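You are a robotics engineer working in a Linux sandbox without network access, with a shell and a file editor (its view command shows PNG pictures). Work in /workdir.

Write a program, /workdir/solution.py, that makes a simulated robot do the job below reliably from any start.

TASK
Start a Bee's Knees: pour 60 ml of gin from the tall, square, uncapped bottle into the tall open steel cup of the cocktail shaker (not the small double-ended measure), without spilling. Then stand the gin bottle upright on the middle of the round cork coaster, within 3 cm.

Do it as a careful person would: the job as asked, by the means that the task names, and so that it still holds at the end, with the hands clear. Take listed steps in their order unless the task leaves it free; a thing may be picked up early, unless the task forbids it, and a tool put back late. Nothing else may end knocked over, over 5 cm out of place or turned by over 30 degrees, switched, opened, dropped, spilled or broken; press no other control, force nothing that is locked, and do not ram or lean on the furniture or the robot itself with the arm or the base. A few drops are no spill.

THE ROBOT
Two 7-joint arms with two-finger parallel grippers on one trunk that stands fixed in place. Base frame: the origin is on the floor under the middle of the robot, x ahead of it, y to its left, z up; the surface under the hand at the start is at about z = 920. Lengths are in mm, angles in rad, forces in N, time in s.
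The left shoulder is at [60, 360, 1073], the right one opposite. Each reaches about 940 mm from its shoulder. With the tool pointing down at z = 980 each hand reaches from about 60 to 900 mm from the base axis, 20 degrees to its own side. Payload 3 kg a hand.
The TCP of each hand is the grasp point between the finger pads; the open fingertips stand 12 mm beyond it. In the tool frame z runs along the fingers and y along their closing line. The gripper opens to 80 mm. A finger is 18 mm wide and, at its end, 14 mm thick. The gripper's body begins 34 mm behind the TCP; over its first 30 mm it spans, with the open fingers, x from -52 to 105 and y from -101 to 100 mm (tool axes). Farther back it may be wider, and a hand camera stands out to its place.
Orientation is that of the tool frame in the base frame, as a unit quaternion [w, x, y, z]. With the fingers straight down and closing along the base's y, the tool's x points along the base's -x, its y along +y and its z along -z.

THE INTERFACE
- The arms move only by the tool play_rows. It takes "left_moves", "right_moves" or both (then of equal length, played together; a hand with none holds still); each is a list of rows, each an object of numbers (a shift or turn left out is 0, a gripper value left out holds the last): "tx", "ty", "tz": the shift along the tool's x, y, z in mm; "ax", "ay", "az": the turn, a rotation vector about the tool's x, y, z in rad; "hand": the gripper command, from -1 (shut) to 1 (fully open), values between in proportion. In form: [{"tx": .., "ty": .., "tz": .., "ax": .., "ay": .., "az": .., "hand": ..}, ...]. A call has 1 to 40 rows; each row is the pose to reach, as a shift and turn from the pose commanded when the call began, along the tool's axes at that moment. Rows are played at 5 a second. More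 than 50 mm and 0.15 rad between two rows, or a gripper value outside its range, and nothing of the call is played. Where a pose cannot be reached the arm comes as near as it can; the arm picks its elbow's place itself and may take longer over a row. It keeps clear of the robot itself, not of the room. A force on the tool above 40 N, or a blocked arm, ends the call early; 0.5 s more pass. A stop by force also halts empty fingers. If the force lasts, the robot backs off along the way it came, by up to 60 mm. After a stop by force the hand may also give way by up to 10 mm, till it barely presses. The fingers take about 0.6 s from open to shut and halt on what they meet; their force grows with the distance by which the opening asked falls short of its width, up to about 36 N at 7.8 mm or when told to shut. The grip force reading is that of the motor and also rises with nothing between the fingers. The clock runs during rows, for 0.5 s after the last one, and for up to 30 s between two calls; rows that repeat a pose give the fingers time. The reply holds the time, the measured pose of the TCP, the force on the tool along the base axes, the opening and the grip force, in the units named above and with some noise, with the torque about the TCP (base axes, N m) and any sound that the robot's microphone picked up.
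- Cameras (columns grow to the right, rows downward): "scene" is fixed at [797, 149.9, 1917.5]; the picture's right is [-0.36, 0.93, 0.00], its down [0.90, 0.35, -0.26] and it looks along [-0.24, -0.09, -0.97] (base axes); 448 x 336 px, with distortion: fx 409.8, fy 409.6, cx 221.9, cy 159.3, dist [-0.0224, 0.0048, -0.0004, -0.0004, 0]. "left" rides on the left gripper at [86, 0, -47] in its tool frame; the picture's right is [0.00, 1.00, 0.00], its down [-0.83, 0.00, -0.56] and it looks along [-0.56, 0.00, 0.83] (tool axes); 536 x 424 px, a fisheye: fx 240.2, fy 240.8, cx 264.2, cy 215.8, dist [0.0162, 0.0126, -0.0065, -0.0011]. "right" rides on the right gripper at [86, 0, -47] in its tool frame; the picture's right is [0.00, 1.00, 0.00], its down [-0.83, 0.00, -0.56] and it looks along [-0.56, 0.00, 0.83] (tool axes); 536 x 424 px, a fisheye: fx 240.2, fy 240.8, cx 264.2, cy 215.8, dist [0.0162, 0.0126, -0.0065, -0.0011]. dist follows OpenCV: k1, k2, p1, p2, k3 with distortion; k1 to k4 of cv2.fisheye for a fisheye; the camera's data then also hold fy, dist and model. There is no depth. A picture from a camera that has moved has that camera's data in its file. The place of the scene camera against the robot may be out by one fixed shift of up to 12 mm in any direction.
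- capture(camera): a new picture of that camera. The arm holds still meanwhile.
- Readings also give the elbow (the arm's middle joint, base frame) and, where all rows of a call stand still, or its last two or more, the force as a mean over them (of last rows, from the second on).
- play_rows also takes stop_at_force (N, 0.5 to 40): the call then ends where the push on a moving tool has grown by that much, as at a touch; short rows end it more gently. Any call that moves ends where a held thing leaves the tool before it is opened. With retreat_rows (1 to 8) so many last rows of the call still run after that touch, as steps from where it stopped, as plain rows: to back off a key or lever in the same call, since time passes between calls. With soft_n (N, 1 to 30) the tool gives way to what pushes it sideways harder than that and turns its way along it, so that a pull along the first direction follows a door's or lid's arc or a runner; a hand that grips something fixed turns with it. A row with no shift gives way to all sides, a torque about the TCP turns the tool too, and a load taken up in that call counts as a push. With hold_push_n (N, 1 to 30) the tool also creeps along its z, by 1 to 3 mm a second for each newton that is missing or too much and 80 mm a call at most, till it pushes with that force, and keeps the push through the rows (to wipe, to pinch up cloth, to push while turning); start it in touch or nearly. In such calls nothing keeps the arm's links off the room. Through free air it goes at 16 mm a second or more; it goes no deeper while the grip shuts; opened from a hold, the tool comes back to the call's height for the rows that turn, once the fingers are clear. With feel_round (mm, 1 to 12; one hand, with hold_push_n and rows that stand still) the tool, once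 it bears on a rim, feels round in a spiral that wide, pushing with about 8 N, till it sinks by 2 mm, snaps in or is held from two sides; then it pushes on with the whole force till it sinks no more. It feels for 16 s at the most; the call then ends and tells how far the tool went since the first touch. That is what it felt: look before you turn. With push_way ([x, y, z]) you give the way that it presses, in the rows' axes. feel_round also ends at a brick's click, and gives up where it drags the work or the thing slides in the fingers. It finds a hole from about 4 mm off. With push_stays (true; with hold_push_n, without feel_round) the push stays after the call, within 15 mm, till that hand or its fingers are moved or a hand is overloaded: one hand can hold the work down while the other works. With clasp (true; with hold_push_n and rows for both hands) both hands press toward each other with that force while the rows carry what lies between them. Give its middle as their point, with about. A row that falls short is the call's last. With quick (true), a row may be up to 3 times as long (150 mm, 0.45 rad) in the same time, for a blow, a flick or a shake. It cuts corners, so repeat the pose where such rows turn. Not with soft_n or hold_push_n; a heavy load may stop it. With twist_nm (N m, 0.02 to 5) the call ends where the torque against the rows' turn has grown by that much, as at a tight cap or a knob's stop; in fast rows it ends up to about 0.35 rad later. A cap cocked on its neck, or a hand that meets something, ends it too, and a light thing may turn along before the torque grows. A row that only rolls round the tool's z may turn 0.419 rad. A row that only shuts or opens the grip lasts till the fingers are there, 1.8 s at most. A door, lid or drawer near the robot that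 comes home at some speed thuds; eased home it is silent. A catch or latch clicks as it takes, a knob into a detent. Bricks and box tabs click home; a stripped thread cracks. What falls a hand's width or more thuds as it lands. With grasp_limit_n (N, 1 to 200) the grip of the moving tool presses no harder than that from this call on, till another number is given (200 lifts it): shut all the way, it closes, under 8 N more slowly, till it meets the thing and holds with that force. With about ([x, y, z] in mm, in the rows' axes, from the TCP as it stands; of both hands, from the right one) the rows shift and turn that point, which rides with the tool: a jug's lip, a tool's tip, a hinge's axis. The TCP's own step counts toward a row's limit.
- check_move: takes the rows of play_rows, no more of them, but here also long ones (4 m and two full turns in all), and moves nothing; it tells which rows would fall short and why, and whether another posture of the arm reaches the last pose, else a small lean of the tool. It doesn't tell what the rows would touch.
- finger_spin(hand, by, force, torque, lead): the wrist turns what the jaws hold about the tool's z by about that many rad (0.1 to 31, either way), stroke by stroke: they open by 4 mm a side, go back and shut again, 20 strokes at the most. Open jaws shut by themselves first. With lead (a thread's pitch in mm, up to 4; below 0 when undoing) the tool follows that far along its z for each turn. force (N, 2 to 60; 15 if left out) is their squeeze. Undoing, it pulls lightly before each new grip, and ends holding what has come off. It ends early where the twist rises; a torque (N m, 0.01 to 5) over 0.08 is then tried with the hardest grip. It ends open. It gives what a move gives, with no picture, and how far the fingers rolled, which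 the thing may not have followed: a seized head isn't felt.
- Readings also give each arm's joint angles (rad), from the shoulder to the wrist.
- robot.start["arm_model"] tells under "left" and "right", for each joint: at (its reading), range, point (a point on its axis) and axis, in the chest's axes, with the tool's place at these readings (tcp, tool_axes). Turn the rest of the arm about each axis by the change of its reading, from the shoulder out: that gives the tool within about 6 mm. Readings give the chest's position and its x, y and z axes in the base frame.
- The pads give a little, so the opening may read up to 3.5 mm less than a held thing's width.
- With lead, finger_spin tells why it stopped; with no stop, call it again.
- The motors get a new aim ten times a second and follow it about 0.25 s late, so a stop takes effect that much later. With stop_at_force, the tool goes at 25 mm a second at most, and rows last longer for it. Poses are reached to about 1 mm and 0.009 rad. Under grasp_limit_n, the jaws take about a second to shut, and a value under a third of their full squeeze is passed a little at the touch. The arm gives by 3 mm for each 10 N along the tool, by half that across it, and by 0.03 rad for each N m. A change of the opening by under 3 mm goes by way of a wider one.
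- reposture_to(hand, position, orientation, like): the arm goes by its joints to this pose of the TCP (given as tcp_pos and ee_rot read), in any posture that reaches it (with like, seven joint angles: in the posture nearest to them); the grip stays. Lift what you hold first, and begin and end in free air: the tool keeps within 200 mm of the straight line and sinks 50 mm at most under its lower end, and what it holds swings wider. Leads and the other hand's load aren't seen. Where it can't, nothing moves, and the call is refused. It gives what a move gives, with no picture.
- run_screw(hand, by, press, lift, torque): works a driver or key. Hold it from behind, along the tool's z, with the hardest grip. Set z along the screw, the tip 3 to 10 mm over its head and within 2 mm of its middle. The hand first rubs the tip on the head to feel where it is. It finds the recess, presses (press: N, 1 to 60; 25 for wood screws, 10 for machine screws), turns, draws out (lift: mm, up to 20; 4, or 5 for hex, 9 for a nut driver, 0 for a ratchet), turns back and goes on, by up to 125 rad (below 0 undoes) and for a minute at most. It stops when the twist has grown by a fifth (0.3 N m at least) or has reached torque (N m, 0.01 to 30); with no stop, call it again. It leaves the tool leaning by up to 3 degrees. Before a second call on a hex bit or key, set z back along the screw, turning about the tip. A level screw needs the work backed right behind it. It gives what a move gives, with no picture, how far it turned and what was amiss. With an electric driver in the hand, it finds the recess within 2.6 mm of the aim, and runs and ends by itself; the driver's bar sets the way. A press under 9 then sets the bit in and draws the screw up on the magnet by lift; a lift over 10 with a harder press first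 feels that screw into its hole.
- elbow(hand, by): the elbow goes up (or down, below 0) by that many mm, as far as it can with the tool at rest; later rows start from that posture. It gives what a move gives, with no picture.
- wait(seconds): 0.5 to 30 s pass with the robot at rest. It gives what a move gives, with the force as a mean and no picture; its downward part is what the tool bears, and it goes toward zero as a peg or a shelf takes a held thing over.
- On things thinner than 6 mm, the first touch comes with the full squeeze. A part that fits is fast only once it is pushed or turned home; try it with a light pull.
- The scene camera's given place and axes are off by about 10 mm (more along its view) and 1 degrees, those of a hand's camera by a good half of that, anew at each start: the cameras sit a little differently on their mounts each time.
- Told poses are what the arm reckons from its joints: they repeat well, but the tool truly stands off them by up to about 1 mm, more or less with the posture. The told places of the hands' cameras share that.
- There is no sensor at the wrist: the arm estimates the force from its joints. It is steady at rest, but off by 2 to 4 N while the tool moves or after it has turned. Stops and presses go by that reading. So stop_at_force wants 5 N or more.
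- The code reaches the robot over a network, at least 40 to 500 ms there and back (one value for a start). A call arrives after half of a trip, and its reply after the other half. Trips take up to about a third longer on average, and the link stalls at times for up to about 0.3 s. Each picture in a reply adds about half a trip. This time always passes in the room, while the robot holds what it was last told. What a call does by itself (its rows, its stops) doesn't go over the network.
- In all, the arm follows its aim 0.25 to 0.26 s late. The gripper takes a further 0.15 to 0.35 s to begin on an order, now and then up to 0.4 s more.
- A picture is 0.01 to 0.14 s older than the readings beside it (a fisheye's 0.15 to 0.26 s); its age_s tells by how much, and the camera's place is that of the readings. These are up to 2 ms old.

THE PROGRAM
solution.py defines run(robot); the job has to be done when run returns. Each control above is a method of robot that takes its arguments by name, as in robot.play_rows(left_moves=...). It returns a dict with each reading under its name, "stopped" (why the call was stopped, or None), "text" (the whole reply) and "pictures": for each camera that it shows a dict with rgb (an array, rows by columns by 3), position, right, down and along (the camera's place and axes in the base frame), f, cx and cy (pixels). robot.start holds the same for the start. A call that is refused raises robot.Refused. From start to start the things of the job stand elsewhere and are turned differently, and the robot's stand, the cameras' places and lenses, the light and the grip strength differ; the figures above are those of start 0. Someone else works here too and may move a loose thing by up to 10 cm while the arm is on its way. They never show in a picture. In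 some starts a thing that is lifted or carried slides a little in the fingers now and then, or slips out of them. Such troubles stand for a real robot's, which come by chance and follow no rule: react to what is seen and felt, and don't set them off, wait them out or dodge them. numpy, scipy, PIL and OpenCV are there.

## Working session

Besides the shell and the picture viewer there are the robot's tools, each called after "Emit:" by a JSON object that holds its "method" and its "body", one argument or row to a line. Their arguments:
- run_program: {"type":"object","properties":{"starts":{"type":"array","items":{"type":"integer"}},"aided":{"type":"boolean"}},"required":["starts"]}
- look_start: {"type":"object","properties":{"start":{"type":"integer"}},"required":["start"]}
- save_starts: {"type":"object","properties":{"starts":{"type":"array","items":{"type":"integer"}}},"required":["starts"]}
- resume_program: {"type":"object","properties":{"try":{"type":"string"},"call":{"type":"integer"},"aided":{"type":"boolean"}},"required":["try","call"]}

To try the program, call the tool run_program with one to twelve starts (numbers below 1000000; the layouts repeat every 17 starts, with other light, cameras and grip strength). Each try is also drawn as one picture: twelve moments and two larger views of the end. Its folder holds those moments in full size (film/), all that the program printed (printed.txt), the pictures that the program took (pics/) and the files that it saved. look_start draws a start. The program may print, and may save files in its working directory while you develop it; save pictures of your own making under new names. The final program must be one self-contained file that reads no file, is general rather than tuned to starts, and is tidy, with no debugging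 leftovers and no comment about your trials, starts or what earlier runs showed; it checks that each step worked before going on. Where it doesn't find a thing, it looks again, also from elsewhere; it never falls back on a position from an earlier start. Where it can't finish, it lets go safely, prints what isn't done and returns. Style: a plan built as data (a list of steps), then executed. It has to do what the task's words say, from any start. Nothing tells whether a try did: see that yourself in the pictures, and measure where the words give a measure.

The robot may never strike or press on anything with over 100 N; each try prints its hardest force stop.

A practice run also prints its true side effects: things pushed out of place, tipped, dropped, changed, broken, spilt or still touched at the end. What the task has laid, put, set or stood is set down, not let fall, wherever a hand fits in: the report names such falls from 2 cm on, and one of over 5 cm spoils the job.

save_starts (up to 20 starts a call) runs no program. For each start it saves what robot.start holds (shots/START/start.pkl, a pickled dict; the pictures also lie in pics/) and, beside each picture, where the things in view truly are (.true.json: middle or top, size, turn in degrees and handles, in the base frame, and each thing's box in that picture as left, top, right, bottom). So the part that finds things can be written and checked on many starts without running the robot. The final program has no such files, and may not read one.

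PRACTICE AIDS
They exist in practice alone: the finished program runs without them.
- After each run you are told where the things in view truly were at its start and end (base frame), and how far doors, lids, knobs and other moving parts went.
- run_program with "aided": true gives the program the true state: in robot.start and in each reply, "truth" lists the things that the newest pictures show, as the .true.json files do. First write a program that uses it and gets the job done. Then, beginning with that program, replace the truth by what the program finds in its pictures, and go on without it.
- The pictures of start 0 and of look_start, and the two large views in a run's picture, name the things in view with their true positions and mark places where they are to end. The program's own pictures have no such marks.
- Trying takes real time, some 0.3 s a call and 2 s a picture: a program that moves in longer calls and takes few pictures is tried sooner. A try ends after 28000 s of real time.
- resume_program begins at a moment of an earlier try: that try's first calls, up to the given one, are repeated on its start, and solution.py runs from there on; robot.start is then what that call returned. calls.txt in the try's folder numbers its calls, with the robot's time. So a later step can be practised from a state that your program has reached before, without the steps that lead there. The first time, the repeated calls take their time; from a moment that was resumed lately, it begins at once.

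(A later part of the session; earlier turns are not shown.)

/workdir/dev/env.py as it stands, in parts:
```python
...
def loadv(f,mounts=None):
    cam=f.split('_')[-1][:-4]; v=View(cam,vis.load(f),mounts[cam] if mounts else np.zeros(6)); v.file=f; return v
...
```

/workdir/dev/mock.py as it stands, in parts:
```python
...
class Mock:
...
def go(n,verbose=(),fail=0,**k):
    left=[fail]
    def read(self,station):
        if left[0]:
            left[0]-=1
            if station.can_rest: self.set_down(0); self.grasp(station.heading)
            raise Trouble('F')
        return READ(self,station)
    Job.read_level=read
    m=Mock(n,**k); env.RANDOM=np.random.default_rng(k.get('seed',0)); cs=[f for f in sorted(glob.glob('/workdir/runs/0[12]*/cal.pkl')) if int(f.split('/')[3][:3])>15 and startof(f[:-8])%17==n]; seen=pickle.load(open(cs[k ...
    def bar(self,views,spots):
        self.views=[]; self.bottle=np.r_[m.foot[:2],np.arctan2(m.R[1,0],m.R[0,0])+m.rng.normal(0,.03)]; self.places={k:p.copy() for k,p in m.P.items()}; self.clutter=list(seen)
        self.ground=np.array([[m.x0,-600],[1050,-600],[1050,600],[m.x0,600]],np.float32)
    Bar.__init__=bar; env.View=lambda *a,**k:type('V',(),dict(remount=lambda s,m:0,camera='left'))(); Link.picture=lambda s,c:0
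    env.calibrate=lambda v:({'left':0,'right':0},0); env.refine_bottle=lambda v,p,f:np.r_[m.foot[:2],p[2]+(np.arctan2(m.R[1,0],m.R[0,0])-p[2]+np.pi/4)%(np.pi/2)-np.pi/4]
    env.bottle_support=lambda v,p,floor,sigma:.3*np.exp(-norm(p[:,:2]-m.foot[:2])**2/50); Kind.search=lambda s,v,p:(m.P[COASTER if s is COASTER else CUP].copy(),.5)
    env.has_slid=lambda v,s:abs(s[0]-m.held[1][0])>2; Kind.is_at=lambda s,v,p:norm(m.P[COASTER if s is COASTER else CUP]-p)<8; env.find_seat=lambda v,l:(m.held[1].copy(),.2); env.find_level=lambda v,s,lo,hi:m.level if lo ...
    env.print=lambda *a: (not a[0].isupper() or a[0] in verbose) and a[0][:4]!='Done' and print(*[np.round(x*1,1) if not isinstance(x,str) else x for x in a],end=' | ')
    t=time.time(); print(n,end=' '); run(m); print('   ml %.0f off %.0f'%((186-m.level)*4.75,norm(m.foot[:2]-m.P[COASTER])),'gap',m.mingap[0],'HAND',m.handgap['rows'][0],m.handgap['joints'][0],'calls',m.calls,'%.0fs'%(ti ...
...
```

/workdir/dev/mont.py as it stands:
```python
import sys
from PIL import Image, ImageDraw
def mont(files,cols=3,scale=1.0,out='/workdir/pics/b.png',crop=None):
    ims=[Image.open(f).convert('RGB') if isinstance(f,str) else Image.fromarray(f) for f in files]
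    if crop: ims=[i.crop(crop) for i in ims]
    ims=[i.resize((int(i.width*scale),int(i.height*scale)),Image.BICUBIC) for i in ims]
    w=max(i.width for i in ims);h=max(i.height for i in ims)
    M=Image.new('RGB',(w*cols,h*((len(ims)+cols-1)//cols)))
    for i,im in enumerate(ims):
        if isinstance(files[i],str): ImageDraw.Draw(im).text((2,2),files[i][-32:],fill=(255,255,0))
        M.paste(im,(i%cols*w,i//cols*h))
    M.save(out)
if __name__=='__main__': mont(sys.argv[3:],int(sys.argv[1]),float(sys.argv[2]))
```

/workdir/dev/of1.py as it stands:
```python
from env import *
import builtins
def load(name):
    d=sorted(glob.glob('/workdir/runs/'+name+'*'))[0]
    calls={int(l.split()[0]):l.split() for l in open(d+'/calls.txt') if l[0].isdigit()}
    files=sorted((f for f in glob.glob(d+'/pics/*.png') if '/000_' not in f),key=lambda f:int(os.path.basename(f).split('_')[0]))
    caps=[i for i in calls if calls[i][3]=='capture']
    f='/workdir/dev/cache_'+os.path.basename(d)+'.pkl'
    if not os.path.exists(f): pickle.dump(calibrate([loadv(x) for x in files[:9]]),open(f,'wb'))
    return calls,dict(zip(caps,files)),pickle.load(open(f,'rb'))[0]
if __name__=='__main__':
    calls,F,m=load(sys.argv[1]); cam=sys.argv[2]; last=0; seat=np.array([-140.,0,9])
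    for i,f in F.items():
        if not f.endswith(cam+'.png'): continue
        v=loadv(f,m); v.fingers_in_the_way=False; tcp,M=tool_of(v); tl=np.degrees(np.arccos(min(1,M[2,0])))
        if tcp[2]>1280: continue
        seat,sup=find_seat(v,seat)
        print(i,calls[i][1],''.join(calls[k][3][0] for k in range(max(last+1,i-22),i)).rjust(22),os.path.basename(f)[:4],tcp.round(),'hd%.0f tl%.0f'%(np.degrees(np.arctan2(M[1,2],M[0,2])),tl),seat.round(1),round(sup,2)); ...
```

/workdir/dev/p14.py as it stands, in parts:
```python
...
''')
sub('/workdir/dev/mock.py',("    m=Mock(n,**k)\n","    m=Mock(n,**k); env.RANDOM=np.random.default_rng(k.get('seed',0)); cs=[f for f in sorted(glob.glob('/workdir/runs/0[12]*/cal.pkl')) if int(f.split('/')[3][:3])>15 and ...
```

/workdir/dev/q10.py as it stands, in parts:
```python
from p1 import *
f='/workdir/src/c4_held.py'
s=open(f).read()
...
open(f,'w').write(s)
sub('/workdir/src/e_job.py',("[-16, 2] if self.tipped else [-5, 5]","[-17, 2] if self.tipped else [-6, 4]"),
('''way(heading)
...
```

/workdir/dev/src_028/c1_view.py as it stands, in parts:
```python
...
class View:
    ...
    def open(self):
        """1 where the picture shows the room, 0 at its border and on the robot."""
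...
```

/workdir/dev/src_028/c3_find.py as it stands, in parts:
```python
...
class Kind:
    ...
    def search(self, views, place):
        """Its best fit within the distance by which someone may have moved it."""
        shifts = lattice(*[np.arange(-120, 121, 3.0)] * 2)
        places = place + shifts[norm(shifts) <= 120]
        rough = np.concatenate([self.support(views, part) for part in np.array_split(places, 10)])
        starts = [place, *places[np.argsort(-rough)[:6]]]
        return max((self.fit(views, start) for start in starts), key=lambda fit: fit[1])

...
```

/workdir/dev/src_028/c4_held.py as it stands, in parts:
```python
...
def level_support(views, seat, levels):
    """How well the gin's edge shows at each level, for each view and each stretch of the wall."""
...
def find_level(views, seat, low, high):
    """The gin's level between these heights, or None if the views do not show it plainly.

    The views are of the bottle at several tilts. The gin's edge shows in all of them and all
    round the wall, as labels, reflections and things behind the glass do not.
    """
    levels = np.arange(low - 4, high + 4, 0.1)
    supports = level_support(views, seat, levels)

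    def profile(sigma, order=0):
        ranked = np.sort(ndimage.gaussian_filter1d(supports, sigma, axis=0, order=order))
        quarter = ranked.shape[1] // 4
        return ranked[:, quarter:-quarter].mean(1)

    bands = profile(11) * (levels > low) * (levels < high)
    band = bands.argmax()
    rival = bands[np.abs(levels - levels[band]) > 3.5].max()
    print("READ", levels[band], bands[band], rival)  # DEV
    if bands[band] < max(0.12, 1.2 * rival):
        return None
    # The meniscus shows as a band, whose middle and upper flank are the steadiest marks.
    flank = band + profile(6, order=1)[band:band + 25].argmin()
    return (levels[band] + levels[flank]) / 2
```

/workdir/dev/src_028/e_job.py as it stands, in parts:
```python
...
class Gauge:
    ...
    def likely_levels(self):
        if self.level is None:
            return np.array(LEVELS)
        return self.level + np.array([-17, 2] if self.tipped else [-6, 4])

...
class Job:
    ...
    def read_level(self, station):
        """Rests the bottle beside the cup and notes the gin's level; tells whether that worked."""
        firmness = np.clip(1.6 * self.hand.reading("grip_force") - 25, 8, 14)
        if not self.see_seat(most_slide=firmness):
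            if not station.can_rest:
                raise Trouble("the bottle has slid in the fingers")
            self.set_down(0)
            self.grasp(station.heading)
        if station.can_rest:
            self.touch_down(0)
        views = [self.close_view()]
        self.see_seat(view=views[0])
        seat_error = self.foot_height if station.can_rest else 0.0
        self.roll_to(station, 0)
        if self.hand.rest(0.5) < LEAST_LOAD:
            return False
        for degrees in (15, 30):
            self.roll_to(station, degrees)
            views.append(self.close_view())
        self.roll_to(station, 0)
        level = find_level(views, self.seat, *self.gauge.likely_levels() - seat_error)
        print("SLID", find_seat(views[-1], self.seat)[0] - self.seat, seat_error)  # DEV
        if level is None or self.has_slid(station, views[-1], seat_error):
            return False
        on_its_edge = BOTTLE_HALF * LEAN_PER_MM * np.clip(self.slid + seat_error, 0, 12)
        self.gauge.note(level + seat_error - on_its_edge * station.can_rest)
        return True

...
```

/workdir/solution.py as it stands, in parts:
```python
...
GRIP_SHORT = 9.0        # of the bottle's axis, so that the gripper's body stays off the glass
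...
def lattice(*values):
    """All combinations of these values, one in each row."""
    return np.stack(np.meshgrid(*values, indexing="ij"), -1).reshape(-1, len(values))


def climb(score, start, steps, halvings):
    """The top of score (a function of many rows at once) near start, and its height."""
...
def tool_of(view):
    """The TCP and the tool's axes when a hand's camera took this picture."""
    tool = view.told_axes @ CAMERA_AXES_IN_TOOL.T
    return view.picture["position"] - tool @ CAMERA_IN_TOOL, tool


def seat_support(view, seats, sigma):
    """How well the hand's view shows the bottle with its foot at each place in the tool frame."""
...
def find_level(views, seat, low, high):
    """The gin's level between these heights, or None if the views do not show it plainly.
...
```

```bash
cd /workdir/dev; python of1.py 027_start820015 right | head -12; python - <<'E'
from sv2 import *
for o in O:
    if o['rest'] and any(abs(o['tz']+o['fits'][k][0][0]-920.4)>3 for k in('old',0,.03)): print(o['run'][9:],o['i'],'%.1f'%(920-o['tz']),'sl%.0f'%o['slide'],*['| %s %s %.2f %.1f'%(k,o['fits'][k][0].round(1),o['fits'][k][1],o['fits'][k][2]-o['cor']) for k in('old',0,.03)])
print()
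for run,g in itertools.groupby(Gd,lambda o:o['run']):
    g=list(g)
    if run<'025' or g[0]['fits']['old'][2]<183: continue
    ml=[(g[0]['fits'][k][2]-g[0]['cor']-g[-1]['fits'][k][2]+g[-1]['cor'])*4.75 for k in('old',.03,'joint')]
    t=open('/workdir/runs/'+run+'/printed.txt').read(); import re; m=re.search(r'Done: (\d+)',t)
    print(run[9:],m and m.group(1),np.round(ml),end=' | ')
E
```

```text
50 121.7 crrwcrrwcccrrrrrwcccpw 063_ [ 713. -122. 1175.] hd93 tl1 [-196.6    1.2   12.8] 0.08
53 129.7                     pw 067_ [ 741. -120. 1059.] hd94 tl1 [-194.4    1.6   15.1] 0.06
59 141.9                  ppppw 074_ [ 736.  -54. 1077.] hd93 tl1 [-139.9   -0.2    9.2] 0.25
63 147.9                    pww 079_ [ 725.  -55. 1138.] hd93 tl1 [-143.2   -0.2    9.2] 0.26
68 157.2                   prwc 085_ [ 607. -219. 1260.] hd76 tl1 [-154.9   -0.2    9.7] 0.29
71 160.6                     cw 088_ [ 607. -219. 1260.] hd76 tl1 [-154.9   -0.2    9.7] 0.29
74 169.9                     pw 092_ [ 608. -217. 1120.] hd76 tl1 [-154.9   -0.2    9.7] 0.25
84 189.3              ppppppppw 104_ [ 607. -220. 1075.] hd76 tl1 [-155.4    0.     9.6] 0.25
93 206.2               pppppppw 114_ [ 606. -223. 1079.] hd76 tl1 [-158.9    0.2   13.3] 0.26
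102 222.0               pppppppw 125_ [ 607. -223. 1075.] hd76 tl1 [-151.7    0.    12.3] 0.27
66 136 -140.6 sl0 | old [-135.2    2.     8.9] 0.26 186.8 | 0 [-135.2    2.     8.9] 0.26 186.8 | 0.03 [-147.     0.3    7.2] 0.16 186.7
66 161 -140.6 sl0 | old [-135.     1.7    9. ] 0.27 178.6 | 0 [-135.     1.7    9. ] 0.27 178.6 | 0.03 [-135.     1.6    9. ] 0.19 178.6
66 186 -140.9 sl1 | old [-134.9    1.7    9.1] 0.27 175.7 | 0 [-134.9    1.7    9.1] 0.27 175.7 | 0.03 [-135.     1.4    9. ] 0.19 175.6
66 211 -141.0 sl-0 | old [-134.4    1.7    9.1] 0.29 175.6 | 0 [-135.4    1.7    9.1] 0.29 175.6 | 0.03 [-135.3    1.5    9.1] 0.22 175.6
66 236 -141.0 sl0 | old [-134.     1.6    9.1] 0.29 174.1 | 0 [-135.1    1.6    9.1] 0.29 174.1 | 0.03 [-135.     1.4    9.1] 0.22 174.0
179 101 -143.9 sl4 | old [-140.3    0.6    9.6] 0.22 177.2 | 0 [-141.4    0.6    9.6] 0.24 177.2 | 0.03 [-141.3    0.5    9.6] 0.23 177.2
1027 120 -144.2 sl-0 | old [-140.5    0.2   11.1] 0.31 182.1 | 0 [-143.8    0.4   11. ] 0.33 182.0 | 0.03 [-143.8    0.4   11. ] 0.33 182.0
1027 173 -139.0 sl11 | old [-127.4   -1.7    8.4] 0.28 177.4 | 0 [-127.4   -1.7    8.4] 0.28 177.4 | 0.03 [-136.7    0.3    9.3] 0.26 177.3
1028 257 -149.1 sl8 | old [-140.4    1.1   14.2] 0.12 186.0 | 0 [-148.2    0.5   14.1] 0.14 186.2 | 0.03 [-149.4    0.    13.2] 0.15 186.2
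1028 314 -145.7 sl-2 | old [-144.     0.2    6.9] 0.27 177.7 | 0 [-141.1    0.4    6.9] 0.29 177.9 | 0.03 [-138.9    0.3    6.9] 0.29 177.8
1028 340 -145.9 sl-1 | old [-144.2    0.3    7. ] 0.27 174.0 | 0 [-142.     0.4    7. ] 0.28 174.1 | 0.03 [-142.1    0.3    7. ] 0.28 174.0
51008 301 -140.4 sl7 | old [-131.8    0.5    9.5] 0.24 178.7 | 0 [-131.8    0.5    9.5] 0.24 178.7 | 0.03 [-139.2    0.5    9.4] 0.26 178.7
51008 427 -147.4 sl5 | old [-143.1    3.1   17.2] 0.12 nan | 0 [-148.2    1.2   15.2] 0.12 176.0 | 0.03 [-148.     0.8   15.6] 0.09 175.6
51012 122 -140.2 sl0 | old [-140.    -0.3    9.8] 0.21 176.7 | 0 [-136.4   -0.4    9.8] 0.18 176.6 | 0.03 [-140.    -0.3    9.8] 0.21 176.7
51012 144 -140.1 sl0 | old [-139.6   -0.5    9.8] 0.20 173.5 | 0 [-134.9   -0.1    9.8] 0.17 173.5 | 0.03 [-130.6   -0.2    9.8] 0.17 173.5
300006 77 -140.0 sl0 | old [-138.9    0.4   10.4] 0.33 185.6 | 0 [-135.3    0.5   10.5] 0.30 185.5 | 0.03 [-135.3    0.4   10.5] 0.30 185.5
300006 99 -139.8 sl-0 | old [-139.3    0.4   10.4] 0.32 178.3 | 0 [-135.     0.5   10.5] 0.30 178.2 | 0.03 [-134.8    0.4   10.5] 0.30 178.3
300006 121 -140.0 sl0 | old [-139.     0.3   10.4] 0.32 175.8 | 0 [-135.3    0.4   10.5] 0.30 175.7 | 0.03 [-135.3    0.4   10.5] 0.30 175.7
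300006 143 -140.0 sl0 | old [-139.2    0.3   10.4] 0.33 174.1 | 0 [-137.1    0.5   10.6] 0.30 173.8 | 0.03 [-134.3    0.3   10.5] 0.30 174.0
300006 165 -139.9 sl0 | old [-139.1    0.3   10.5] 0.32 173.1 | 0 [-135.3    0.4   10.6] 0.31 173.0 | 0.03 [-135.3    0.4   10.6] 0.30 173.0
412352 236 -139.6 sl-0 | old [-137.     1.1   10. ] 0.26 172.5 | 0 [-134.4    1.    10. ] 0.23 172.6 | 0.03 [-138.     0.9   10. ] 0.22 172.6
7003 300 -145.1 sl3 | old [-141.6   -0.1   11.3] 0.28 173.1 | 0 [-144.9    0.    11.1] 0.30 173.1 | 0.03 [-144.9    0.    11.1] 0.30 173.1
820021 94 -140.0 sl-0 | old [-141.5   -0.6    8.7] 0.25 185.1 | 0 [-134.6   -0.6    8.6] 0.22 185.2 | 0.03 [-134.3   -0.4    8.8] 0.24 185.2
820021 116 -140.2 sl-1 | old [-142.    -0.3    8.7] 0.25 179.1 | 0 [-133.2   -0.2    8.8] 0.23 179.1 | 0.03 [-133.2   -0.2    8.8] 0.23 179.1
930014 160 -140.6 sl0 | old [-145.8    1.4    7. ] 0.16 178.1 | 0 [-145.8    1.4    7. ] 0.16 178.1 | 0.03 [-141.2   -0.4    8.6] 0.17 176.3
930014 182 -141.0 sl-6 | old [-145.8    1.4    7. ] 0.17 176.0 | 0 [-144.6    1.5    7.1] 0.17 176.0 | 0.03 [-141.4   -0.6    8.6] 0.16 174.4
930014 204 -143.8 sl1 | old [-147.     1.6    7.1] 0.17 175.3 | 0 [-147.     1.6    7.1] 0.17 175.3 | 0.03 [-143.5   -0.4    8.9] 0.16 173.5

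412346 63 [62. 63. 62.] | 412347 59 [59. 59. 56.] | 412348 61 [63. 63. 65.] | 412349 60 [60. 60. 61.] | 412350 59 [60. 59. 60.] | 412351 59 [60. 60. 57.] | 412352 61 [61. 61. 61.] | 412353 61 [60. 60. 60.] | 412354 61 [61. 60. 60.] | 412355 61 [61. 60. 60.] | 412356 61 [61. 62. 63.] | 7001 58 [57. 56. 60.] | 7002 63 [63. 63. 62.] | 7003 59 [41. 41. 37.] | 7004 59 [58. 59. 59.] | 7005 58 [61. 61. 60.] | 7006 61 [61. 61. 59.] | 7007 59 [57. 58. 56.] | 7008 59 [59. 58. 62.] | 7009 62 [61. 61. 53.] | 7010 60 [59. 58. 60.] | 820011 59 [59. 59. 58.] | 820012 59 [60. 61. 62.] | 820013 60 [60. 60. 62.] | 820014 59 [59. 59. 62.] | 820016 60 [60. 59. 61.] | 820017 60 [60. 60. 60.] | 820018 59 [60. 60. 59.] | 820019 58 [58. 58. 59.] | 820020 61 [60. 60. 62.] | 820021 60 [60. 60. 58.] | 820022 61 [61. 61. 60.] | 820015 59 [59. 59. 61.] | 930002 64 [65. 65. 60.] | 930003 60 [60. 60. 62.] | 930004 62 [62. 62. 56.] | 930005 58 [58. 57. 56.] | 930006 58 [58. 58. 59.] | 930007 59 [58. 58. 58.] | 930008 60 [62. 62. 58.] | 930009 60 [60. 60. 61.] | 930010 59 [59. 59. 58.] | 930011 62 [61. 61. 51.] | 930012 61 [58. 58. 58.] | 930013 58 [58. 58. 59.] | 930014 59 [67. 67. 62.] | 930015 60 [58. 58. 60.] | 930016 62 [62. 62. 64.] | 930017 61 [62. 62. 62.] | 930018 59 [58. 58. 58.] | 
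```

```bash
cd /workdir/dev; sed -n '/    def remount/,/    def project/p' ../solution.py; cat > sv3.py <<'E'
from of1 import *
import env
env.print=lambda *a:0
LAY=[lattice([-h],(-1,0,1),GRIP_SHORT+np.arange(-7,7.1)) for h in np.arange(128,200)]; G=np.vstack(LAY)
def seats(v,lasts):
    rough=np.concatenate([seat_support(v,l,2.5) for l in LAY]); out={}
    for k,last in lasts.items():
        kept,new=(climb(lambda p:seat_support(v,p,1.)*(1-k*np.clip(abs(p[:,1])-.5,0,1)),s,(.4,.4,.4),2) for s in(last,G[(rough*(1-k*np.clip(abs(G[:,1])-.5,0,1))).argmax()]))
        out[k]=new if new[1]>kept[1]+.025 else kept
    return out
if sys.argv[1]=='one':
  calls,F,m0=load('029_start930014'); rng=np.random.default_rng(int(sys.argv[2]))
  ids=[i for i in F if F[i].endswith('left.png') and tool_of(loadv(F[i],m0))[0][2]<1270 and 55<i<260]
  for t in range(10):
    m=dict(m0); m['left']=m0['left']+rng.normal(0,1,6)*eval(sys.argv[3]); V={i:loadv(F[i],m) for i in ids}
    for v in V.values(): v.fingers_in_the_way=False
    tl={i:np.degrees(np.arccos(min(1,tool_of(V[i])[1][2,0]))) for i in ids}; S={k:np.array([-140.,0,9]) for k in(0,.2)}; Ls={k:[] for k in S}
    for n,i in enumerate(ids):
        if tl[i]>5: continue
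        if i==156: S={k:np.array([-140.,0,9]) for k in S}
        for k,(s,sup) in seats(V[i],S).items():
            if sup>.12: S[k]=s
            if i in(87,109,160,182,224,246):
                s=S[k]; se=tool_of(V[i])[0][2]+s[0]-920; lv=find_level([V[j] for j in ids[n:n+3]],s,166-se,190-se) or np.nan; Ls[k].append(lv+se-.068*np.clip(-s[0]-140+se,0,12))
    print(*[f'{k} {l[0]:.1f} {((l[0]-np.array(l[1:]))*4.75).round()}  ' for k,l in Ls.items()],flush=True)
else:
  R=[r for f in sorted(glob.glob('reads_*.pkl')) for r in pickle.load(open(f,'rb'))]; out=[]
  for n,(run,g) in enumerate(itertools.groupby(R,lambda r:r['run'])):
    if n%2!=int(sys.argv[1]): continue
    m=pickle.load(open('cache_'+run+'.pkl','rb'))[0]; S=None; tz0=1e9
    for r in g:
        vs=[loadv(f,m) for f in r['files']]
        for v in vs: v.fingers_in_the_way=False
        tz=tool_of(vs[0])[0][2]
        if tz<tz0-2: S={k:np.array([-140.,0,9]) for k in(0,.2)}
        tz0=tz; o=dict(run=run,i=r['i'],tz=tz,rest=r['rest'])
        for k,(s,sup) in seats(vs[0],S).items():
            S[k]=s; se=(tz+s[0]-920)*r['rest']; o[k]=(s,sup,se,(find_level(vs,s,167-se,191-se) or np.nan)+se)
        out.append(o)
  pickle.dump(out,open(f'sw_{sys.argv[1]}.pkl','wb'))
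E
python -c "
import pickle;print(pickle.load(open('cache_029_start930014.pkl','rb'))[0])"
```

```text
    def remount(self, mount):
        self.mount = mount
        self.axes = self.told_axes @ turn(mount[:3])
        self.position = self.picture["position"] + self.told_axes @ mount[3:]
        self._open, self._edges = None, {}

    def project(self, points):
{'left': array([ 2.10245338e-03, -3.15031860e-03,  5.95683475e-03,  4.32366040e+00,
        2.28053193e+00,  1.08787856e+01]), 'right': array([ 2.12739718e-04,  2.41549554e-03,  3.18033328e-03,  6.06544086e-01,
        4.78827655e+00, -4.69309401e+00]), 'scene': array([-9.62355680e-04, -2.51485718e-03,  1.05951433e-02, -2.59639376e-01,
       -8.15236346e+00, -1.54100818e+00])}
```

```bash
cd /workdir/dev; P="np.r_[[.0015]*3,[.3]*3]"; (python sv3.py one 1 "$P" > a.txt 2>&1; python sv3.py 0) & (python sv3.py one 2 "$P" > b.txt 2>&1; python sv3.py 1); wait; cat a.txt b.txt; python - <<'E'
import pickle,numpy as np
O=sorted(pickle.load(open('sw_0.pkl','rb'))+pickle.load(open('sw_1.pkl','rb')),key=lambda o:(o['run'],o['i']))
for k in(0,.2): print(k,len(O),'se>3',sum(o['rest'] and abs(o[k][2]-.4)>3 for o in O),'weak',sum(o[k][1]<.12 for o in O))
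for o in O:
    if not abs(o[0][3]-o[.2][3])<.4 and np.isfinite([o[0][3],o[.2][3]]).any() or abs(o[0][2]-o[.2][2])>2.5 or o[.2][1]<.13: print(o['run'][9:],o['i'],'%.1f'%(920-o['tz']),*['| %s %.2f %.1f'%(o[k][0].round(1),o[k][1],o[k][3]) for k in(0,.2)])
E
```

```text
0 185.9 [29. 48. 57. 60. 66.]   0.2 185.9 [30. 47. 56. 61. 67.]  
0 186.0 [29. 48. 57. 61. 67.]   0.2 186.0 [29. 47. 56. 61. 67.]  
0 186.2 [30. 48. 58. 61. 67.]   0.2 186.2 [30. 47. 56. 61. 67.]  
0 185.6 [29. 47. 57. 60. 66.]   0.2 185.6 [29. 47. 56. 60. 66.]  
0 185.8 [29. 48. 57. 61. 66.]   0.2 185.9 [29. 47. 56. 61. 67.]  
0 186.1 [29. 48. 56. 61. 66.]   0.2 186.1 [29. 47. 56. 61. 66.]  
0 186.6 [29. 48. 57. 51. 67.]   0.2 186.6 [29. 47. 56. 61. 67.]  
0 186.3 [29. 48. 57. 61. 67.]   0.2 186.3 [29. 47. 56. 61. 67.]  
0 186.2 [30. 48. 57. 61. 67.]   0.2 186.2 [29. 47. 56. 61. 67.]  
0 186.7 [29. 48. 56. 61. 66.]   0.2 186.6 [28. 46. 55. 61. 66.]  
0 185.6 [29. 48. 57. 61. 66.]   0.2 185.6 [29. 47. 56. 51. 58.]  
0 186.0 [29. 48. 57. 61. 67.]   0.2 186.0 [29. 47. 56. 61. 67.]  
0 186.2 [29. 48. 58. 61. 67.]   0.2 186.2 [29. 47. 56. 61. 67.]  
0 186.1 [29. 48. 56. 61. 67.]   0.2 186.1 [29. 47. 56. 61. 67.]  
0 186.9 [30. 48. 57. 61. 67.]   0.2 186.9 [30. 47. 56. 62. 67.]  
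0 186.2 [30. 47. 56. 61. 67.]   0.2 186.2 [30. 47. 56. 61. 67.]  
0 185.7 [29. 48. 57. 60. 66.]   0.2 185.7 [29. 47. 56. 60. 66.]  
0 186.0 [29. 48. 58. 61. 67.]   0.2 186.0 [29. 47. 56. 61. 67.]  
0 185.8 [29. 48. 57. 61. 67.]   0.2 185.8 [29. 47. 56. 61. 67.]  
0 186.4 [29. 48. 56. 61. 67.]   0.2 186.4 [29. 47. 56. 61. 67.]  
0 606 se>3 11 weak 2
0.2 606 se>3 14 weak 0
1027 173 -139.0 | [-127.4   -1.7    8.4] 0.28 177.4 | [-136.7    0.3    9.3] 0.26 177.3
1027 203 -141.5 | [-127.7   -2.2    8.6] 0.27 nan | [-136.9    0.5    9.7] 0.26 168.8
1027 229 -143.7 | [-127.9   -2.     8.6] 0.27 nan | [-137.     0.3    9.6] 0.25 167.1
1028 257 -149.1 | [-140.4    1.1   14.2] 0.12 186.6 | [-148.2    0.5   14.1] 0.14 186.8
51008 405 -145.4 | [-142.6    2.8   16.8] 0.12 nan | [-143.8    0.7   18.3] 0.15 175.8
51008 427 -147.4 | [-143.1    3.1   17.2] 0.12 nan | [-146.     0.7   18.2] 0.15 175.2
51008 449 -149.1 | [-150.3    1.    15.2] 0.13 172.0 | [-148.1    0.7   18.2] 0.16 170.6
820012 140 -140.4 | [-140.5    1.7    8.3] 0.18 187.2 | [-138.1   -0.5    8.9] 0.18 187.7
820012 166 -140.4 | [-141.     1.2    8.4] 0.15 179.5 | [-136.5   -0.8    9. ] 0.16 180.4
820012 192 -140.5 | [-140.5    1.5    8.4] 0.17 176.9 | [-137.    -0.9    9.1] 0.18 177.7
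820012 218 -140.4 | [-140.5    1.5    8.4] 0.17 174.4 | [-136.8   -1.     9.1] 0.18 175.7
820012 244 -140.8 | [-140.1    1.1    8.4] 0.15 174.6 | [-137.    -1.2    9.1] 0.17 175.7
```

```bash
cd /workdir/dev; cat > sv4.py <<'E'
from of1 import *
import env
env.print=lambda *a:0
R=[r for f in sorted(glob.glob('reads_*.pkl')) for r in pickle.load(open(f,'rb')) if r['slide']<1]; out=[]
for r in R[int(sys.argv[1])::2]:
    m=pickle.load(open('cache_'+r['run']+'.pkl','rb'))[0]; vs=[loadv(f,m) for f in r['files']]
    for v in vs: v.fingers_in_the_way=False
    s,se=r['seat'],r['se']; l=find_level(vs,s,167-se,191-se)
    if l is None: continue
    Ls=l+np.arange(-5,4,.2)
    def sc(P): return np.array([ndimage.gaussian_filter1d(level_support(vs,p,Ls).mean(1),4).max() for p in P])
    j,sup=climb(sc,s,(0,.8,.8),2); l2=find_level(vs,j,167-se,191-se) or np.nan
    out.append((sup/sc(s[None])[0],r['run'],r['i'],s,j-s,l+se,l2+se,se))
pickle.dump(out,open(f'sx_{sys.argv[1]}.pkl','wb'))
E
python sv4.py 0 & python sv4.py 1; wait; python - <<'E'
import pickle,numpy as np
np.set_printoptions(suppress=True)
O=sorted(pickle.load(open('sx_0.pkl','rb'))+pickle.load(open('sx_1.pkl','rb')),key=lambda o:-o[0])
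print(len(O),np.percentile([o[0] for o in O],[50,90,95,98]).round(2))
for o in O[:26]: print('%.2f'%o[0],o[1],o[2],o[3].round(1),o[4].round(1),'%.1f -> %.1f se %.1f'%o[5:])
E
```

```text
521 [1.03 1.1  1.14 1.2 ]
1.73 029_start930014 224 [-147.4    1.6    7.1] [ 0.  -2.2  1.2] 176.0 -> 174.1 se -0.0
1.70 029_start930014 204 [-147.     1.6    7.1] [ 0.  -2.2  0.8] 175.6 -> 174.1 se -3.2
1.53 027_start820012 218 [-140.5    1.5    8.4] [ 0.  -1.2  2.4] 174.4 -> 174.2 se -0.1
1.50 029_start930014 182 [-145.8    1.4    7. ] [ 0.  -2.   1.6] 176.0 -> 174.4 se -4.8
1.48 029_start930014 160 [-145.8    1.4    7. ] [ 0.  -1.8  0.6] 178.1 -> 176.7 se -5.2
1.43 027_start820012 192 [-140.5    1.5    8.4] [ 0.  -1.   2.6] 176.9 -> 176.1 se 0.0
1.33 027_start820012 140 [-140.5    1.7    8.3] [ 0.  -1.4  2. ] 187.2 -> 186.9 se -0.1
1.31 027_start820012 244 [-140.1    1.1    8.4] [ 0.  -0.8  2. ] 174.6 -> 174.2 se 0.7
1.30 027_start820012 166 [-141.     1.2    8.4] [ 0.  -0.8  2.8] 179.5 -> 178.9 se -0.6
1.21 021_start1020 278 [-143.3   -0.3   10.4] [0.  0.8 0. ] 179.9 -> 179.5 se 2.0
1.20 021_start1020 236 [-138.    -0.4   10.3] [0.  1.  0.8] 183.0 -> 182.3 se 2.2
1.20 028_start930004 199 [-153.5    0.1    8. ] [0.  1.  0.8] 187.5 -> 186.7 se 1.0
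1.19 021_start1020 309 [-138.4   -0.5    8.5] [ 0.   0.8 -0.4] 177.0 -> 177.0 se 2.2
1.18 017_start66 211 [-134.4    1.7    9.1] [ 0.  -1.   0.2] 175.6 -> 175.4 se 6.6
1.17 017_start66 186 [-134.9    1.7    9.1] [ 0.  -1.   0.4] 175.7 -> 175.3 se 6.0
1.17 022_start300008 420 [-153.3   -0.1    7.9] [ 0.  -1.8  2.6] 174.8 -> 172.7 se 0.4
1.16 022_start300008 356 [-153.3   -0.1    8. ] [ 0.  -1.8  2.6] 174.7 -> 172.8 se 0.6
1.16 022_start300008 388 [-153.3   -0.2    7.9] [ 0.  -1.6  2.6] 174.8 -> 172.8 se 0.6
1.15 022_start300008 372 [-153.6   -0.2    7.6] [ 0.  -1.8  3. ] 174.8 -> 172.6 se 0.2
1.15 020_start1036 138 [-140.6   -0.4    9.9] [ 0.   0.6 -1.2] 185.1 -> 185.2 se -0.8
1.15 021_start1020 205 [-142.9   -0.2    8.2] [0.  1.  0.4] 187.5 -> 187.1 se 2.5
1.15 017_start66 236 [-134.     1.6    9.1] [ 0. -1.  0.] 174.2 -> 173.9 se 7.0
1.15 017_start114 80 [-146.1    0.4    9.9] [ 0.  -1.4  2.6] 186.6 -> 186.0 se 0.9
1.15 017_start66 161 [-135.     1.7    9. ] [ 0. -1.  0.] 178.6 -> 178.4 se 5.6
1.15 022_start300008 436 [-153.3   -0.1    7.8] [ 0.  -1.8  2.2] 174.6 -> 172.7 se 0.4
1.14 025_start412352 214 [-137.2    1.1   10. ] [ 0.  -0.8  0. ] 173.3 -> 173.6 se 2.3
```

```bash
cd /workdir; python - <<'E'
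def sub(f,a,b):
    s=open(f).read(); assert s.count(a)==1,(f,a); open(f,'w').write(s.replace(a,b))
sub('src/c4_held.py','''    return (levels[band] + levels[flank]) / 2
''','''    return (levels[band] + levels[flank]) / 2


def seat_by_level(views, seat, level):
    """The seat, shifted across the bottle's axis if the gin's edge plainly fits better so."""
    levels = level + np.arange(-5, 4, 0.2)

    def support(seats):
        profiles = [level_support(views, one, levels).mean(1) for one in seats]
        return ndimage.gaussian_filter1d(np.array(profiles), 4).max(1)

    shifted, best = climb(support, seat, (0, 0.8, 0.8), 2)
    return shifted if best > 1.25 * support([seat])[0] else seat
''')
sub('src/e_job.py','''        level = find_level(views, self.seat, *self.gauge.likely_levels() - seat_error)
''','''        bounds = self.gauge.likely_levels() - seat_error
        level = find_level(views, self.seat, *bounds)
''')
sub('src/e_job.py','''        on_its_edge = ''','''        level = find_level(views, seat_by_level(views, self.seat, level), *bounds) or level
        on_its_edge = ''')
sub('dev/mock.py',"env.find_level=lambda","env.seat_by_level=lambda v,s,l:s; env.find_level=lambda")
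E
cd dev; sh final.sh; sed -n '/    def read_level/,/    def has_slid/p' ../solution.py; cat > sv5.py <<'E'
from of1 import *
import env
env.print=lambda *a:0
n=0;t=time.time()
for r in pickle.load(open('reads_029.pkl','rb'))+pickle.load(open('reads_027.pkl','rb')):
    if r['slide']>1: continue
    m=pickle.load(open('cache_'+r['run']+'.pkl','rb'))[0]; vs=[loadv(f,m) for f in r['files']]
    for v in vs: v.fingers_in_the_way=False
    b=np.array([167,191])-r['se']; l=find_level(vs,r['seat'],*b)
    if l is None: continue
    l2=find_level(vs,seat_by_level(vs,r['seat'],l),*b) or l; n+=1
    if l2!=l: print(r['run'],r['i'],round(l+r['se'],1),round(l2+r['se'],1))
print(n,(time.time()-t)/n)
E
python sv5.py; python mock.py "seed=0" 1 5; cp ../solution.py final_030.py; cp -r ../src src_030
```

```text
print 1780 print(f"Could not {name}: {trouble}.")
print 1791 print(f"Done: {job.gauge.poured:.0f} ml are poured, and the bottle sta
print 1796 print(f"Not done: {job.gauge.poured:.0f} of {WANTED_ML:.0f} ml are pou
unused run
1797 lines
    def read_level(self, station):
        """Rests the bottle beside the cup and notes the gin's level; tells whether that worked."""
        firmness = np.clip(1.6 * self.hand.reading("grip_force") - 25, 8, 14)
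        if not self.see_seat(most_slide=firmness):
            if not station.can_rest:
                raise Trouble("the bottle has slid in the fingers")
            self.set_down(0)
            self.grasp(station.heading)
        if station.can_rest:
            self.touch_down(0)
        views = [self.close_view()]
        self.see_seat(view=views[0])
        seat_error = self.foot_height if station.can_rest else 0.0
        self.roll_to(station, 0)
        if self.hand.rest(0.5) < LEAST_LOAD:
            return False
        for degrees in (15, 30):
            self.roll_to(station, degrees)
            views.append(self.close_view())
        self.roll_to(station, 0)
        bounds = self.gauge.likely_levels() - seat_error
        level = find_level(views, self.seat, *bounds)
        if level is None or self.has_slid(station, views[-1], seat_error):
            return False
        level = find_level(views, seat_by_level(views, self.seat, level), *bounds) or level
        on_its_edge = BOTTLE_HALF * LEAN_PER_MM * np.clip(self.slid + seat_error, 0, 12)
        self.gauge.note(level + seat_error - on_its_edge * station.can_rest)
        return True

    def has_slid(self, station, view, seat_error):
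029_start930014 160 178.1 176.7
029_start930014 182 176.0 174.4
029_start930014 204 175.6 174.1
029_start930014 224 176.0 174.1
027_start820012 140 187.2 186.9
027_start820012 166 179.5 178.9
027_start820012 192 176.9 176.1
027_start820012 218 174.4 174.2
027_start820012 244 174.6 174.2
125 0.18375852584838867
1    ml 60 off 0 gap 40 HAND 26 77 calls 149 9s
5    ml 61 off 0 gap 40 HAND 25 75 calls 149 8s
```

Emit:
{"method": "run_program", "body": {
  "starts": [640010,640011,640012,640013,640014,640015,640016,640017,640018,640019,640020,640021]
}}

```text
start 640010: the program ran to its end; ended at 343 s after 226 calls; force stops 0; side effects: none; picture: runs/030_start640010/film.png
truly, at the start (base frame, mm): gin bottle middle [519.0, 36.0, 1072.0], turned 173.0 degrees; cocktail shaker middle [777.0, 143.0, 995.0], turned -101.0 degrees; coaster middle [805.0, -136.0, 923.0], turned -10.0 degrees; cocktail glass middle [456.0, -206.0, 979.0], turned -90.0 degrees; jigger middle [515.0, 285.0, 978.0], turned -90.0 degrees; coupe glass middle [385.0, -305.0, 979.0], turned -90.0 degrees; shaker lid middle [653.0, 260.0, 956.0], turned -90.0 degrees; ice cube middle [657.0, 400.0, 986.0], turned -51.0 degrees; ice cube middle [617.0, 434.0, 984.0], turned 5.0 degrees; ice cube middle [595.0, 418.0, 962.0], turned 93.0 degrees; ice cube middle [658.0, 432.0, 986.0], turned -23.0 degrees; ice cube middle [648.0, 397.0, 961.0], turned -167.0 degrees; ice cube middle [682.0, 416.0, 986.0], turned -125.0 degrees; ice cube middle [628.0, 417.0, 961.0], turned 121.0 degrees; ice cube middle [579.0, 451.0, 962.0], turned -159.0 degrees; ice cube middle [610.0, 466.0, 976.0], turned 50.0 degrees
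truly, at the end (base frame, mm): gin bottle middle [805.0, -137.0, 1078.0], turned 136.0 degrees; cocktail shaker middle [777.0, 143.0, 995.0], turned -101.0 degrees; coaster middle [805.0, -136.0, 923.0], turned -10.0 degrees
truly, parts that move: empty swing-top bottle stopper turns from 0 (shut) to 180 (open) degrees: -0 at the start, -0 to -0 on the way, -0 at the end; empty swing-top bottle bail turns from 0 (shut) to 170 (open) degrees: -0 at the start, -0 to -0 on the way, -0 at the end; empty swing-top bottle lever turns from 0 (shut) to 135 (open) degrees: -0 at the start, -0 to -0 on the way, -0 at the end
Done: 60 ml are poured, and the bottle stands 1 mm from the coaster's middle.

start 640011: the program ran to its end; ended at 481 s after 277 calls; force stops 0; side effects: none; picture: runs/030_start640011/film.png
truly, at the start (base frame, mm): gin bottle middle [477.0, -62.0, 1072.0], turned -117.0 degrees; cocktail shaker middle [760.0, -31.0, 995.0], turned 80.0 degrees; coaster middle [927.0, -101.0, 923.0], turned 166.0 degrees; cocktail glass middle [506.0, -206.0, 979.0], turned -90.0 degrees; coupe glass middle [435.0, -305.0, 979.0], turned -90.0 degrees
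truly, at the end (base frame, mm): gin bottle middle [928.0, -102.0, 1078.0], turned -124.0 degrees; cocktail shaker middle [760.0, -31.0, 995.0], turned 80.0 degrees; coaster middle [927.0, -101.0, 923.0], turned 166.0 degrees
truly, parts that move: middle bar drawer slides from 0 (shut) to 320 (open) mm: 0 at the start, 0 to 0 on the way, 0 at the end
Done: 60 ml are poured, and the bottle stands 2 mm from the coaster's middle.

start 640012: the program ran to its end; ended at 342 s after 204 calls; force stops 0; side effects: none; picture: runs/030_start640012/film.png
truly, at the start (base frame, mm): gin bottle middle [498.0, -148.0, 1072.0], turned -101.0 degrees; cocktail shaker middle [469.0, 92.0, 995.0], turned -89.0 degrees; coaster middle [235.0, 146.0, 923.0], turned -121.0 degrees; cocktail glass middle [744.0, 206.0, 979.0], turned 90.0 degrees; gin bottle cap middle [520.0, 410.0, 929.0], turned 90.0 degrees
truly, at the end (base frame, mm): gin bottle middle [232.0, 145.0, 1078.0], turned -74.0 degrees; cocktail shaker middle [469.0, 92.0, 995.0], turned -89.0 degrees; coaster middle [236.0, 146.0, 923.0], turned -121.0 degrees
Done: 59 ml are poured, and the bottle stands 0 mm from the coaster's middle.

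start 640013: the program ran to its end; ended at 324 s after 206 calls; force stops 0; side effects: none; picture: runs/030_start640013/film.png
truly, at the start (base frame, mm): gin bottle middle [564.0, 8.0, 1072.0], turned -162.0 degrees; cocktail shaker middle [424.0, -99.0, 995.0], turned 96.0 degrees; coaster middle [277.0, 121.0, 923.0], turned 21.0 degrees; cocktail glass middle [744.0, 106.0, 979.0], turned 90.0 degrees; gin bottle cap middle [520.0, 310.0, 929.0], turned 90.0 degrees; lemon middle [688.0, 345.0, 951.0]; coupe glass middle [815.0, 205.0, 979.0], turned 90.0 degrees; lemon middle [665.0, 394.0, 953.0]; lemon dish middle [680.0, 370.0, 939.0], turned 90.0 degrees
truly, at the end (base frame, mm): gin bottle middle [278.0, 122.0, 1078.0], turned 126.0 degrees; cocktail shaker middle [424.0, -99.0, 995.0], turned 96.0 degrees; coaster middle [277.0, 121.0, 923.0], turned 21.0 degrees; empty swing-top bottle stopper middle [545.0, 695.0, 1113.0], turned to -0.0 degrees (shut 0.0, open 180.0)
truly, parts that move: empty swing-top bottle stopper turns from 0 (shut) to 180 (open) degrees: -0 at the start, -0 to -0 on the way, -0 at the end; empty swing-top bottle bail turns from 0 (shut) to 170 (open) degrees: -0 at the start, -0 to -0 on the way, -0 at the end; empty swing-top bottle lever turns from 0 (shut) to 135 (open) degrees: -0 at the start, -0 to -0 on the way, -0 at the end; middle bar drawer slides from 0 (shut) to 320 (open) mm: 0 at the start, 0 to 0 on the way, 0 at the end
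Done: 59 ml are poured, and the bottle stands 1 mm from the coaster's middle.

start 640014: the program ran to its end; ended at 422 s after 249 calls; force stops 0; side effects: none; picture: runs/030_start640014/film.png
truly, at the start (base frame, mm): gin bottle middle [888.0, -10.0, 1072.0], turned 114.0 degrees; cocktail shaker middle [717.0, -222.0, 995.0], turned 28.0 degrees; coaster middle [488.0, 162.0, 923.0], turned -137.0 degrees
truly, at the end (base frame, mm): gin bottle middle [487.0, 160.0, 1078.0], turned 131.0 degrees; cocktail shaker middle [717.0, -222.0, 995.0], turned 28.0 degrees; coaster middle [488.0, 162.0, 923.0], turned -137.0 degrees
truly, parts that move: middle bar drawer slides from 0 (shut) to 320 (open) mm: 0 at the start, 0 to 0 on the way, 0 at the end; empty swing-top bottle stopper turns from 0 (shut) to 180 (open) degrees: -0 at the start, -0 to -0 on the way, -0 at the end; empty swing-top bottle bail turns from 0 (shut) to 170 (open) degrees: -0 at the start, -0 to -0 on the way, -0 at the end; empty swing-top bottle lever turns from 0 (shut) to 135 (open) degrees: -0 at the start, -0 to -0 on the way, -0 at the end
Done: 58 ml are poured, and the bottle stands 0 mm from the coaster's middle.

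start 640015: the program ran to its end; ended at 722 s after 374 calls; force stops 0; side effects: none; picture: runs/030_start640015/film.png
truly, at the start (base frame, mm): gin bottle middle [719.0, -88.0, 1072.0], turned -8.0 degrees; cocktail shaker middle [847.0, 188.0, 995.0], turned 154.0 degrees; coaster middle [717.0, -219.0, 923.0], turned 112.0 degrees; cocktail glass middle [506.0, -206.0, 979.0], turned -90.0 degrees; coupe glass middle [435.0, -305.0, 979.0], turned -90.0 degrees
truly, at the end (base frame, mm): gin bottle middle [715.0, -218.0, 1078.0], turned -64.0 degrees; cocktail shaker middle [847.0, 188.0, 995.0], turned 154.0 degrees; coaster middle [717.0, -219.0, 923.0], turned 112.0 degrees
truly, parts that move: empty swing-top bottle stopper turns from 0 (shut) to 180 (open) degrees: -0 at the start, -0 to -0 on the way, -0 at the end; empty swing-top bottle bail turns from 0 (shut) to 170 (open) degrees: -0 at the start, -0 to -0 on the way, -0 at the end
Done: 63 ml are poured, and the bottle stands 0 mm from the coaster's middle.

start 640016: the program ran to its end; ended at 414 s after 244 calls; force stops 0; side effects: none; picture: runs/030_start640016/film.png
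truly, at the start (base frame, mm): gin bottle middle [808.0, 172.0, 1072.0], turned 30.0 degrees; cocktail shaker middle [654.0, 225.0, 995.0], turned -29.0 degrees; coaster middle [714.0, -38.0, 923.0], turned 74.0 degrees; cocktail glass middle [506.0, -106.0, 979.0], turned -90.0 degrees; coupe glass middle [435.0, -205.0, 979.0], turned -90.0 degrees; jigger middle [565.0, 385.0, 978.0], turned -90.0 degrees; shaker lid middle [703.0, 360.0, 956.0], turned -90.0 degrees
truly, at the end (base frame, mm): gin bottle middle [715.0, -40.0, 1078.0], turned 84.0 degrees; cocktail shaker middle [654.0, 225.0, 995.0], turned -29.0 degrees; coaster middle [714.0, -38.0, 923.0], turned 74.0 degrees
truly, parts that move: empty swing-top bottle stopper turns from 0 (shut) to 180 (open) degrees: -0 at the start, -0 to -0 on the way, -0 at the end
Done: 82 ml are poured, and the bottle stands 0 mm from the coaster's middle.

start 640017: the program ran to its end; ended at 301 s after 183 calls; force stops 0; side effects: none; picture: runs/030_start640017/film.png
truly, at the start (base frame, mm): gin bottle middle [368.0, -12.0, 1072.0], turned -17.0 degrees; cocktail shaker middle [314.0, -133.0, 995.0], turned -142.0 degrees; coaster middle [479.0, 136.0, 923.0], turned -116.0 degrees
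truly, at the end (base frame, mm): gin bottle middle [480.0, 136.0, 1078.0], turned 14.0 degrees; cocktail shaker middle [314.0, -133.0, 995.0], turned -142.0 degrees; coaster middle [479.0, 136.0, 923.0], turned -116.0 degrees
truly, parts that move: middle bar drawer slides from 0 (shut) to 320 (open) mm: 0 at the start, 0 to 0 on the way, 0 at the end
Done: 59 ml are poured, and the bottle stands 0 mm from the coaster's middle.

start 640018: the program ran to its end; ended at 451 s after 295 calls; force stops 0; side effects: none; picture: runs/030_start640018/film.png
truly, at the start (base frame, mm): gin bottle middle [674.0, -171.0, 1072.0], turned -143.0 degrees; cocktail shaker middle [823.0, 151.0, 995.0], turned -171.0 degrees; coaster middle [932.0, -249.0, 923.0], turned -101.0 degrees; coupe glass middle [435.0, -305.0, 979.0], turned -90.0 degrees; jigger middle [565.0, 285.0, 978.0], turned -90.0 degrees; cocktail glass middle [506.0, -206.0, 979.0], turned -90.0 degrees
truly, at the end (base frame, mm): gin bottle middle [928.0, -246.0, 1078.0], turned -110.0 degrees; cocktail shaker middle [823.0, 151.0, 995.0], turned -171.0 degrees; coaster middle [933.0, -250.0, 923.0], turned -101.0 degrees
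Done: 61 ml are poured, and the bottle stands 1 mm from the coaster's middle.

start 640019: the program ran to its end; ended at 410 s after 273 calls; force stops 0; side effects: none; picture: runs/030_start640019/film.png
truly, at the start (base frame, mm): gin bottle middle [736.0, -45.0, 1072.0], turned 2.0 degrees; cocktail shaker middle [445.0, -168.0, 995.0], turned 89.0 degrees; coaster middle [524.0, 165.0, 923.0], turned -164.0 degrees; gin bottle cap middle [670.0, 260.0, 929.0], turned 90.0 degrees
truly, at the end (base frame, mm): gin bottle middle [523.0, 163.0, 1078.0], turned 22.0 degrees; cocktail shaker middle [445.0, -168.0, 995.0], turned 89.0 degrees; coaster middle [524.0, 166.0, 923.0], turned -164.0 degrees
truly, parts that move: empty swing-top bottle stopper turns from 0 (shut) to 180 (open) degrees: -0 at the start, -0 to -0 on the way, -0 at the end; empty swing-top bottle bail turns from 0 (shut) to 170 (open) degrees: -0 at the start, -0 to -0 on the way, -0 at the end; middle bar drawer slides from 0 (shut) to 320 (open) mm: 0 at the start, 0 to 0 on the way, 0 at the end
Done: 63 ml are poured, and the bottle stands 1 mm from the coaster's middle.

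start 640020: the program ran to its end; ended at 309 s after 205 calls; force stops 0; side effects: none; picture: runs/030_start640020/film.png
truly, at the start (base frame, mm): gin bottle middle [631.0, -184.0, 1072.0], turned 101.0 degrees; cocktail shaker middle [463.0, -323.0, 995.0], turned -4.0 degrees; coaster middle [355.0, 318.0, 923.0], turned -142.0 degrees; ice cube middle [643.0, -500.0, 986.0], turned 129.0 degrees; ice cube middle [618.0, -516.0, 986.0], turned 55.0 degrees; ice cube middle [642.0, -532.0, 986.0], turned 157.0 degrees; shaker lid middle [647.0, -360.0, 956.0], turned 90.0 degrees; ice cube middle [684.0, -534.0, 984.0], turned -175.0 degrees; ice cube middle [611.0, -552.0, 961.0], turned -93.0 degrees; ice cube middle [656.0, -579.0, 986.0], turned -92.0 degrees; ice cube middle [672.0, -518.0, 961.0], turned -59.0 degrees; gin bottle cap middle [620.0, 310.0, 929.0], turned 90.0 degrees; ice cube middle [636.0, -561.0, 961.0], turned -7.0 degrees; ice cube middle [663.0, -553.0, 961.0], turned -102.0 degrees; ice cube middle [705.0, -518.0, 962.0], turned -87.0 degrees; ice cube middle [690.0, -566.0, 976.0], turned -130.0 degrees
truly, at the end (base frame, mm): gin bottle middle [354.0, 317.0, 1078.0], turned -137.0 degrees; cocktail shaker middle [463.0, -323.0, 995.0], turned -4.0 degrees; coaster middle [355.0, 318.0, 923.0], turned -142.0 degrees
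truly, parts that move: empty swing-top bottle stopper turns from 0 (shut) to 180 (open) degrees: -0 at the start, -0 to -0 on the way, -0 at the end; empty swing-top bottle bail turns from 0 (shut) to 170 (open) degrees: -0 at the start, -0 to -0 on the way, -0 at the end; middle bar drawer slides from 0 (shut) to 320 (open) mm: 0 at the start, 0 to 0 on the way, 0 at the end
Done: 61 ml are poured, and the bottle stands 0 mm from the coaster's middle.

start 640021: the program ran to its end; ended at 356 s after 206 calls; force stops 0; side effects: none; picture: runs/030_start640021/film.png
truly, at the start (base frame, mm): gin bottle middle [787.0, 106.0, 1072.0], turned -29.0 degrees; cocktail shaker middle [524.0, 97.0, 995.0], turned -176.0 degrees; coaster middle [679.0, -97.0, 923.0], turned 157.0 degrees; cocktail glass middle [456.0, -206.0, 979.0], turned -90.0 degrees; coupe glass middle [385.0, -305.0, 979.0], turned -90.0 degrees; jigger middle [515.0, 285.0, 978.0], turned -90.0 degrees
truly, at the end (base frame, mm): gin bottle middle [678.0, -98.0, 1078.0], turned 2.0 degrees; cocktail shaker middle [524.0, 97.0, 995.0], turned -176.0 degrees; coaster middle [679.0, -97.0, 923.0], turned 157.0 degrees
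truly, parts that move: middle bar drawer slides from 0 (shut) to 320 (open) mm: 0 at the start, 0 to 0 on the way, 0 at the end
Done: 59 ml are poured, and the bottle stands 1 mm from the coaster's middle.
```

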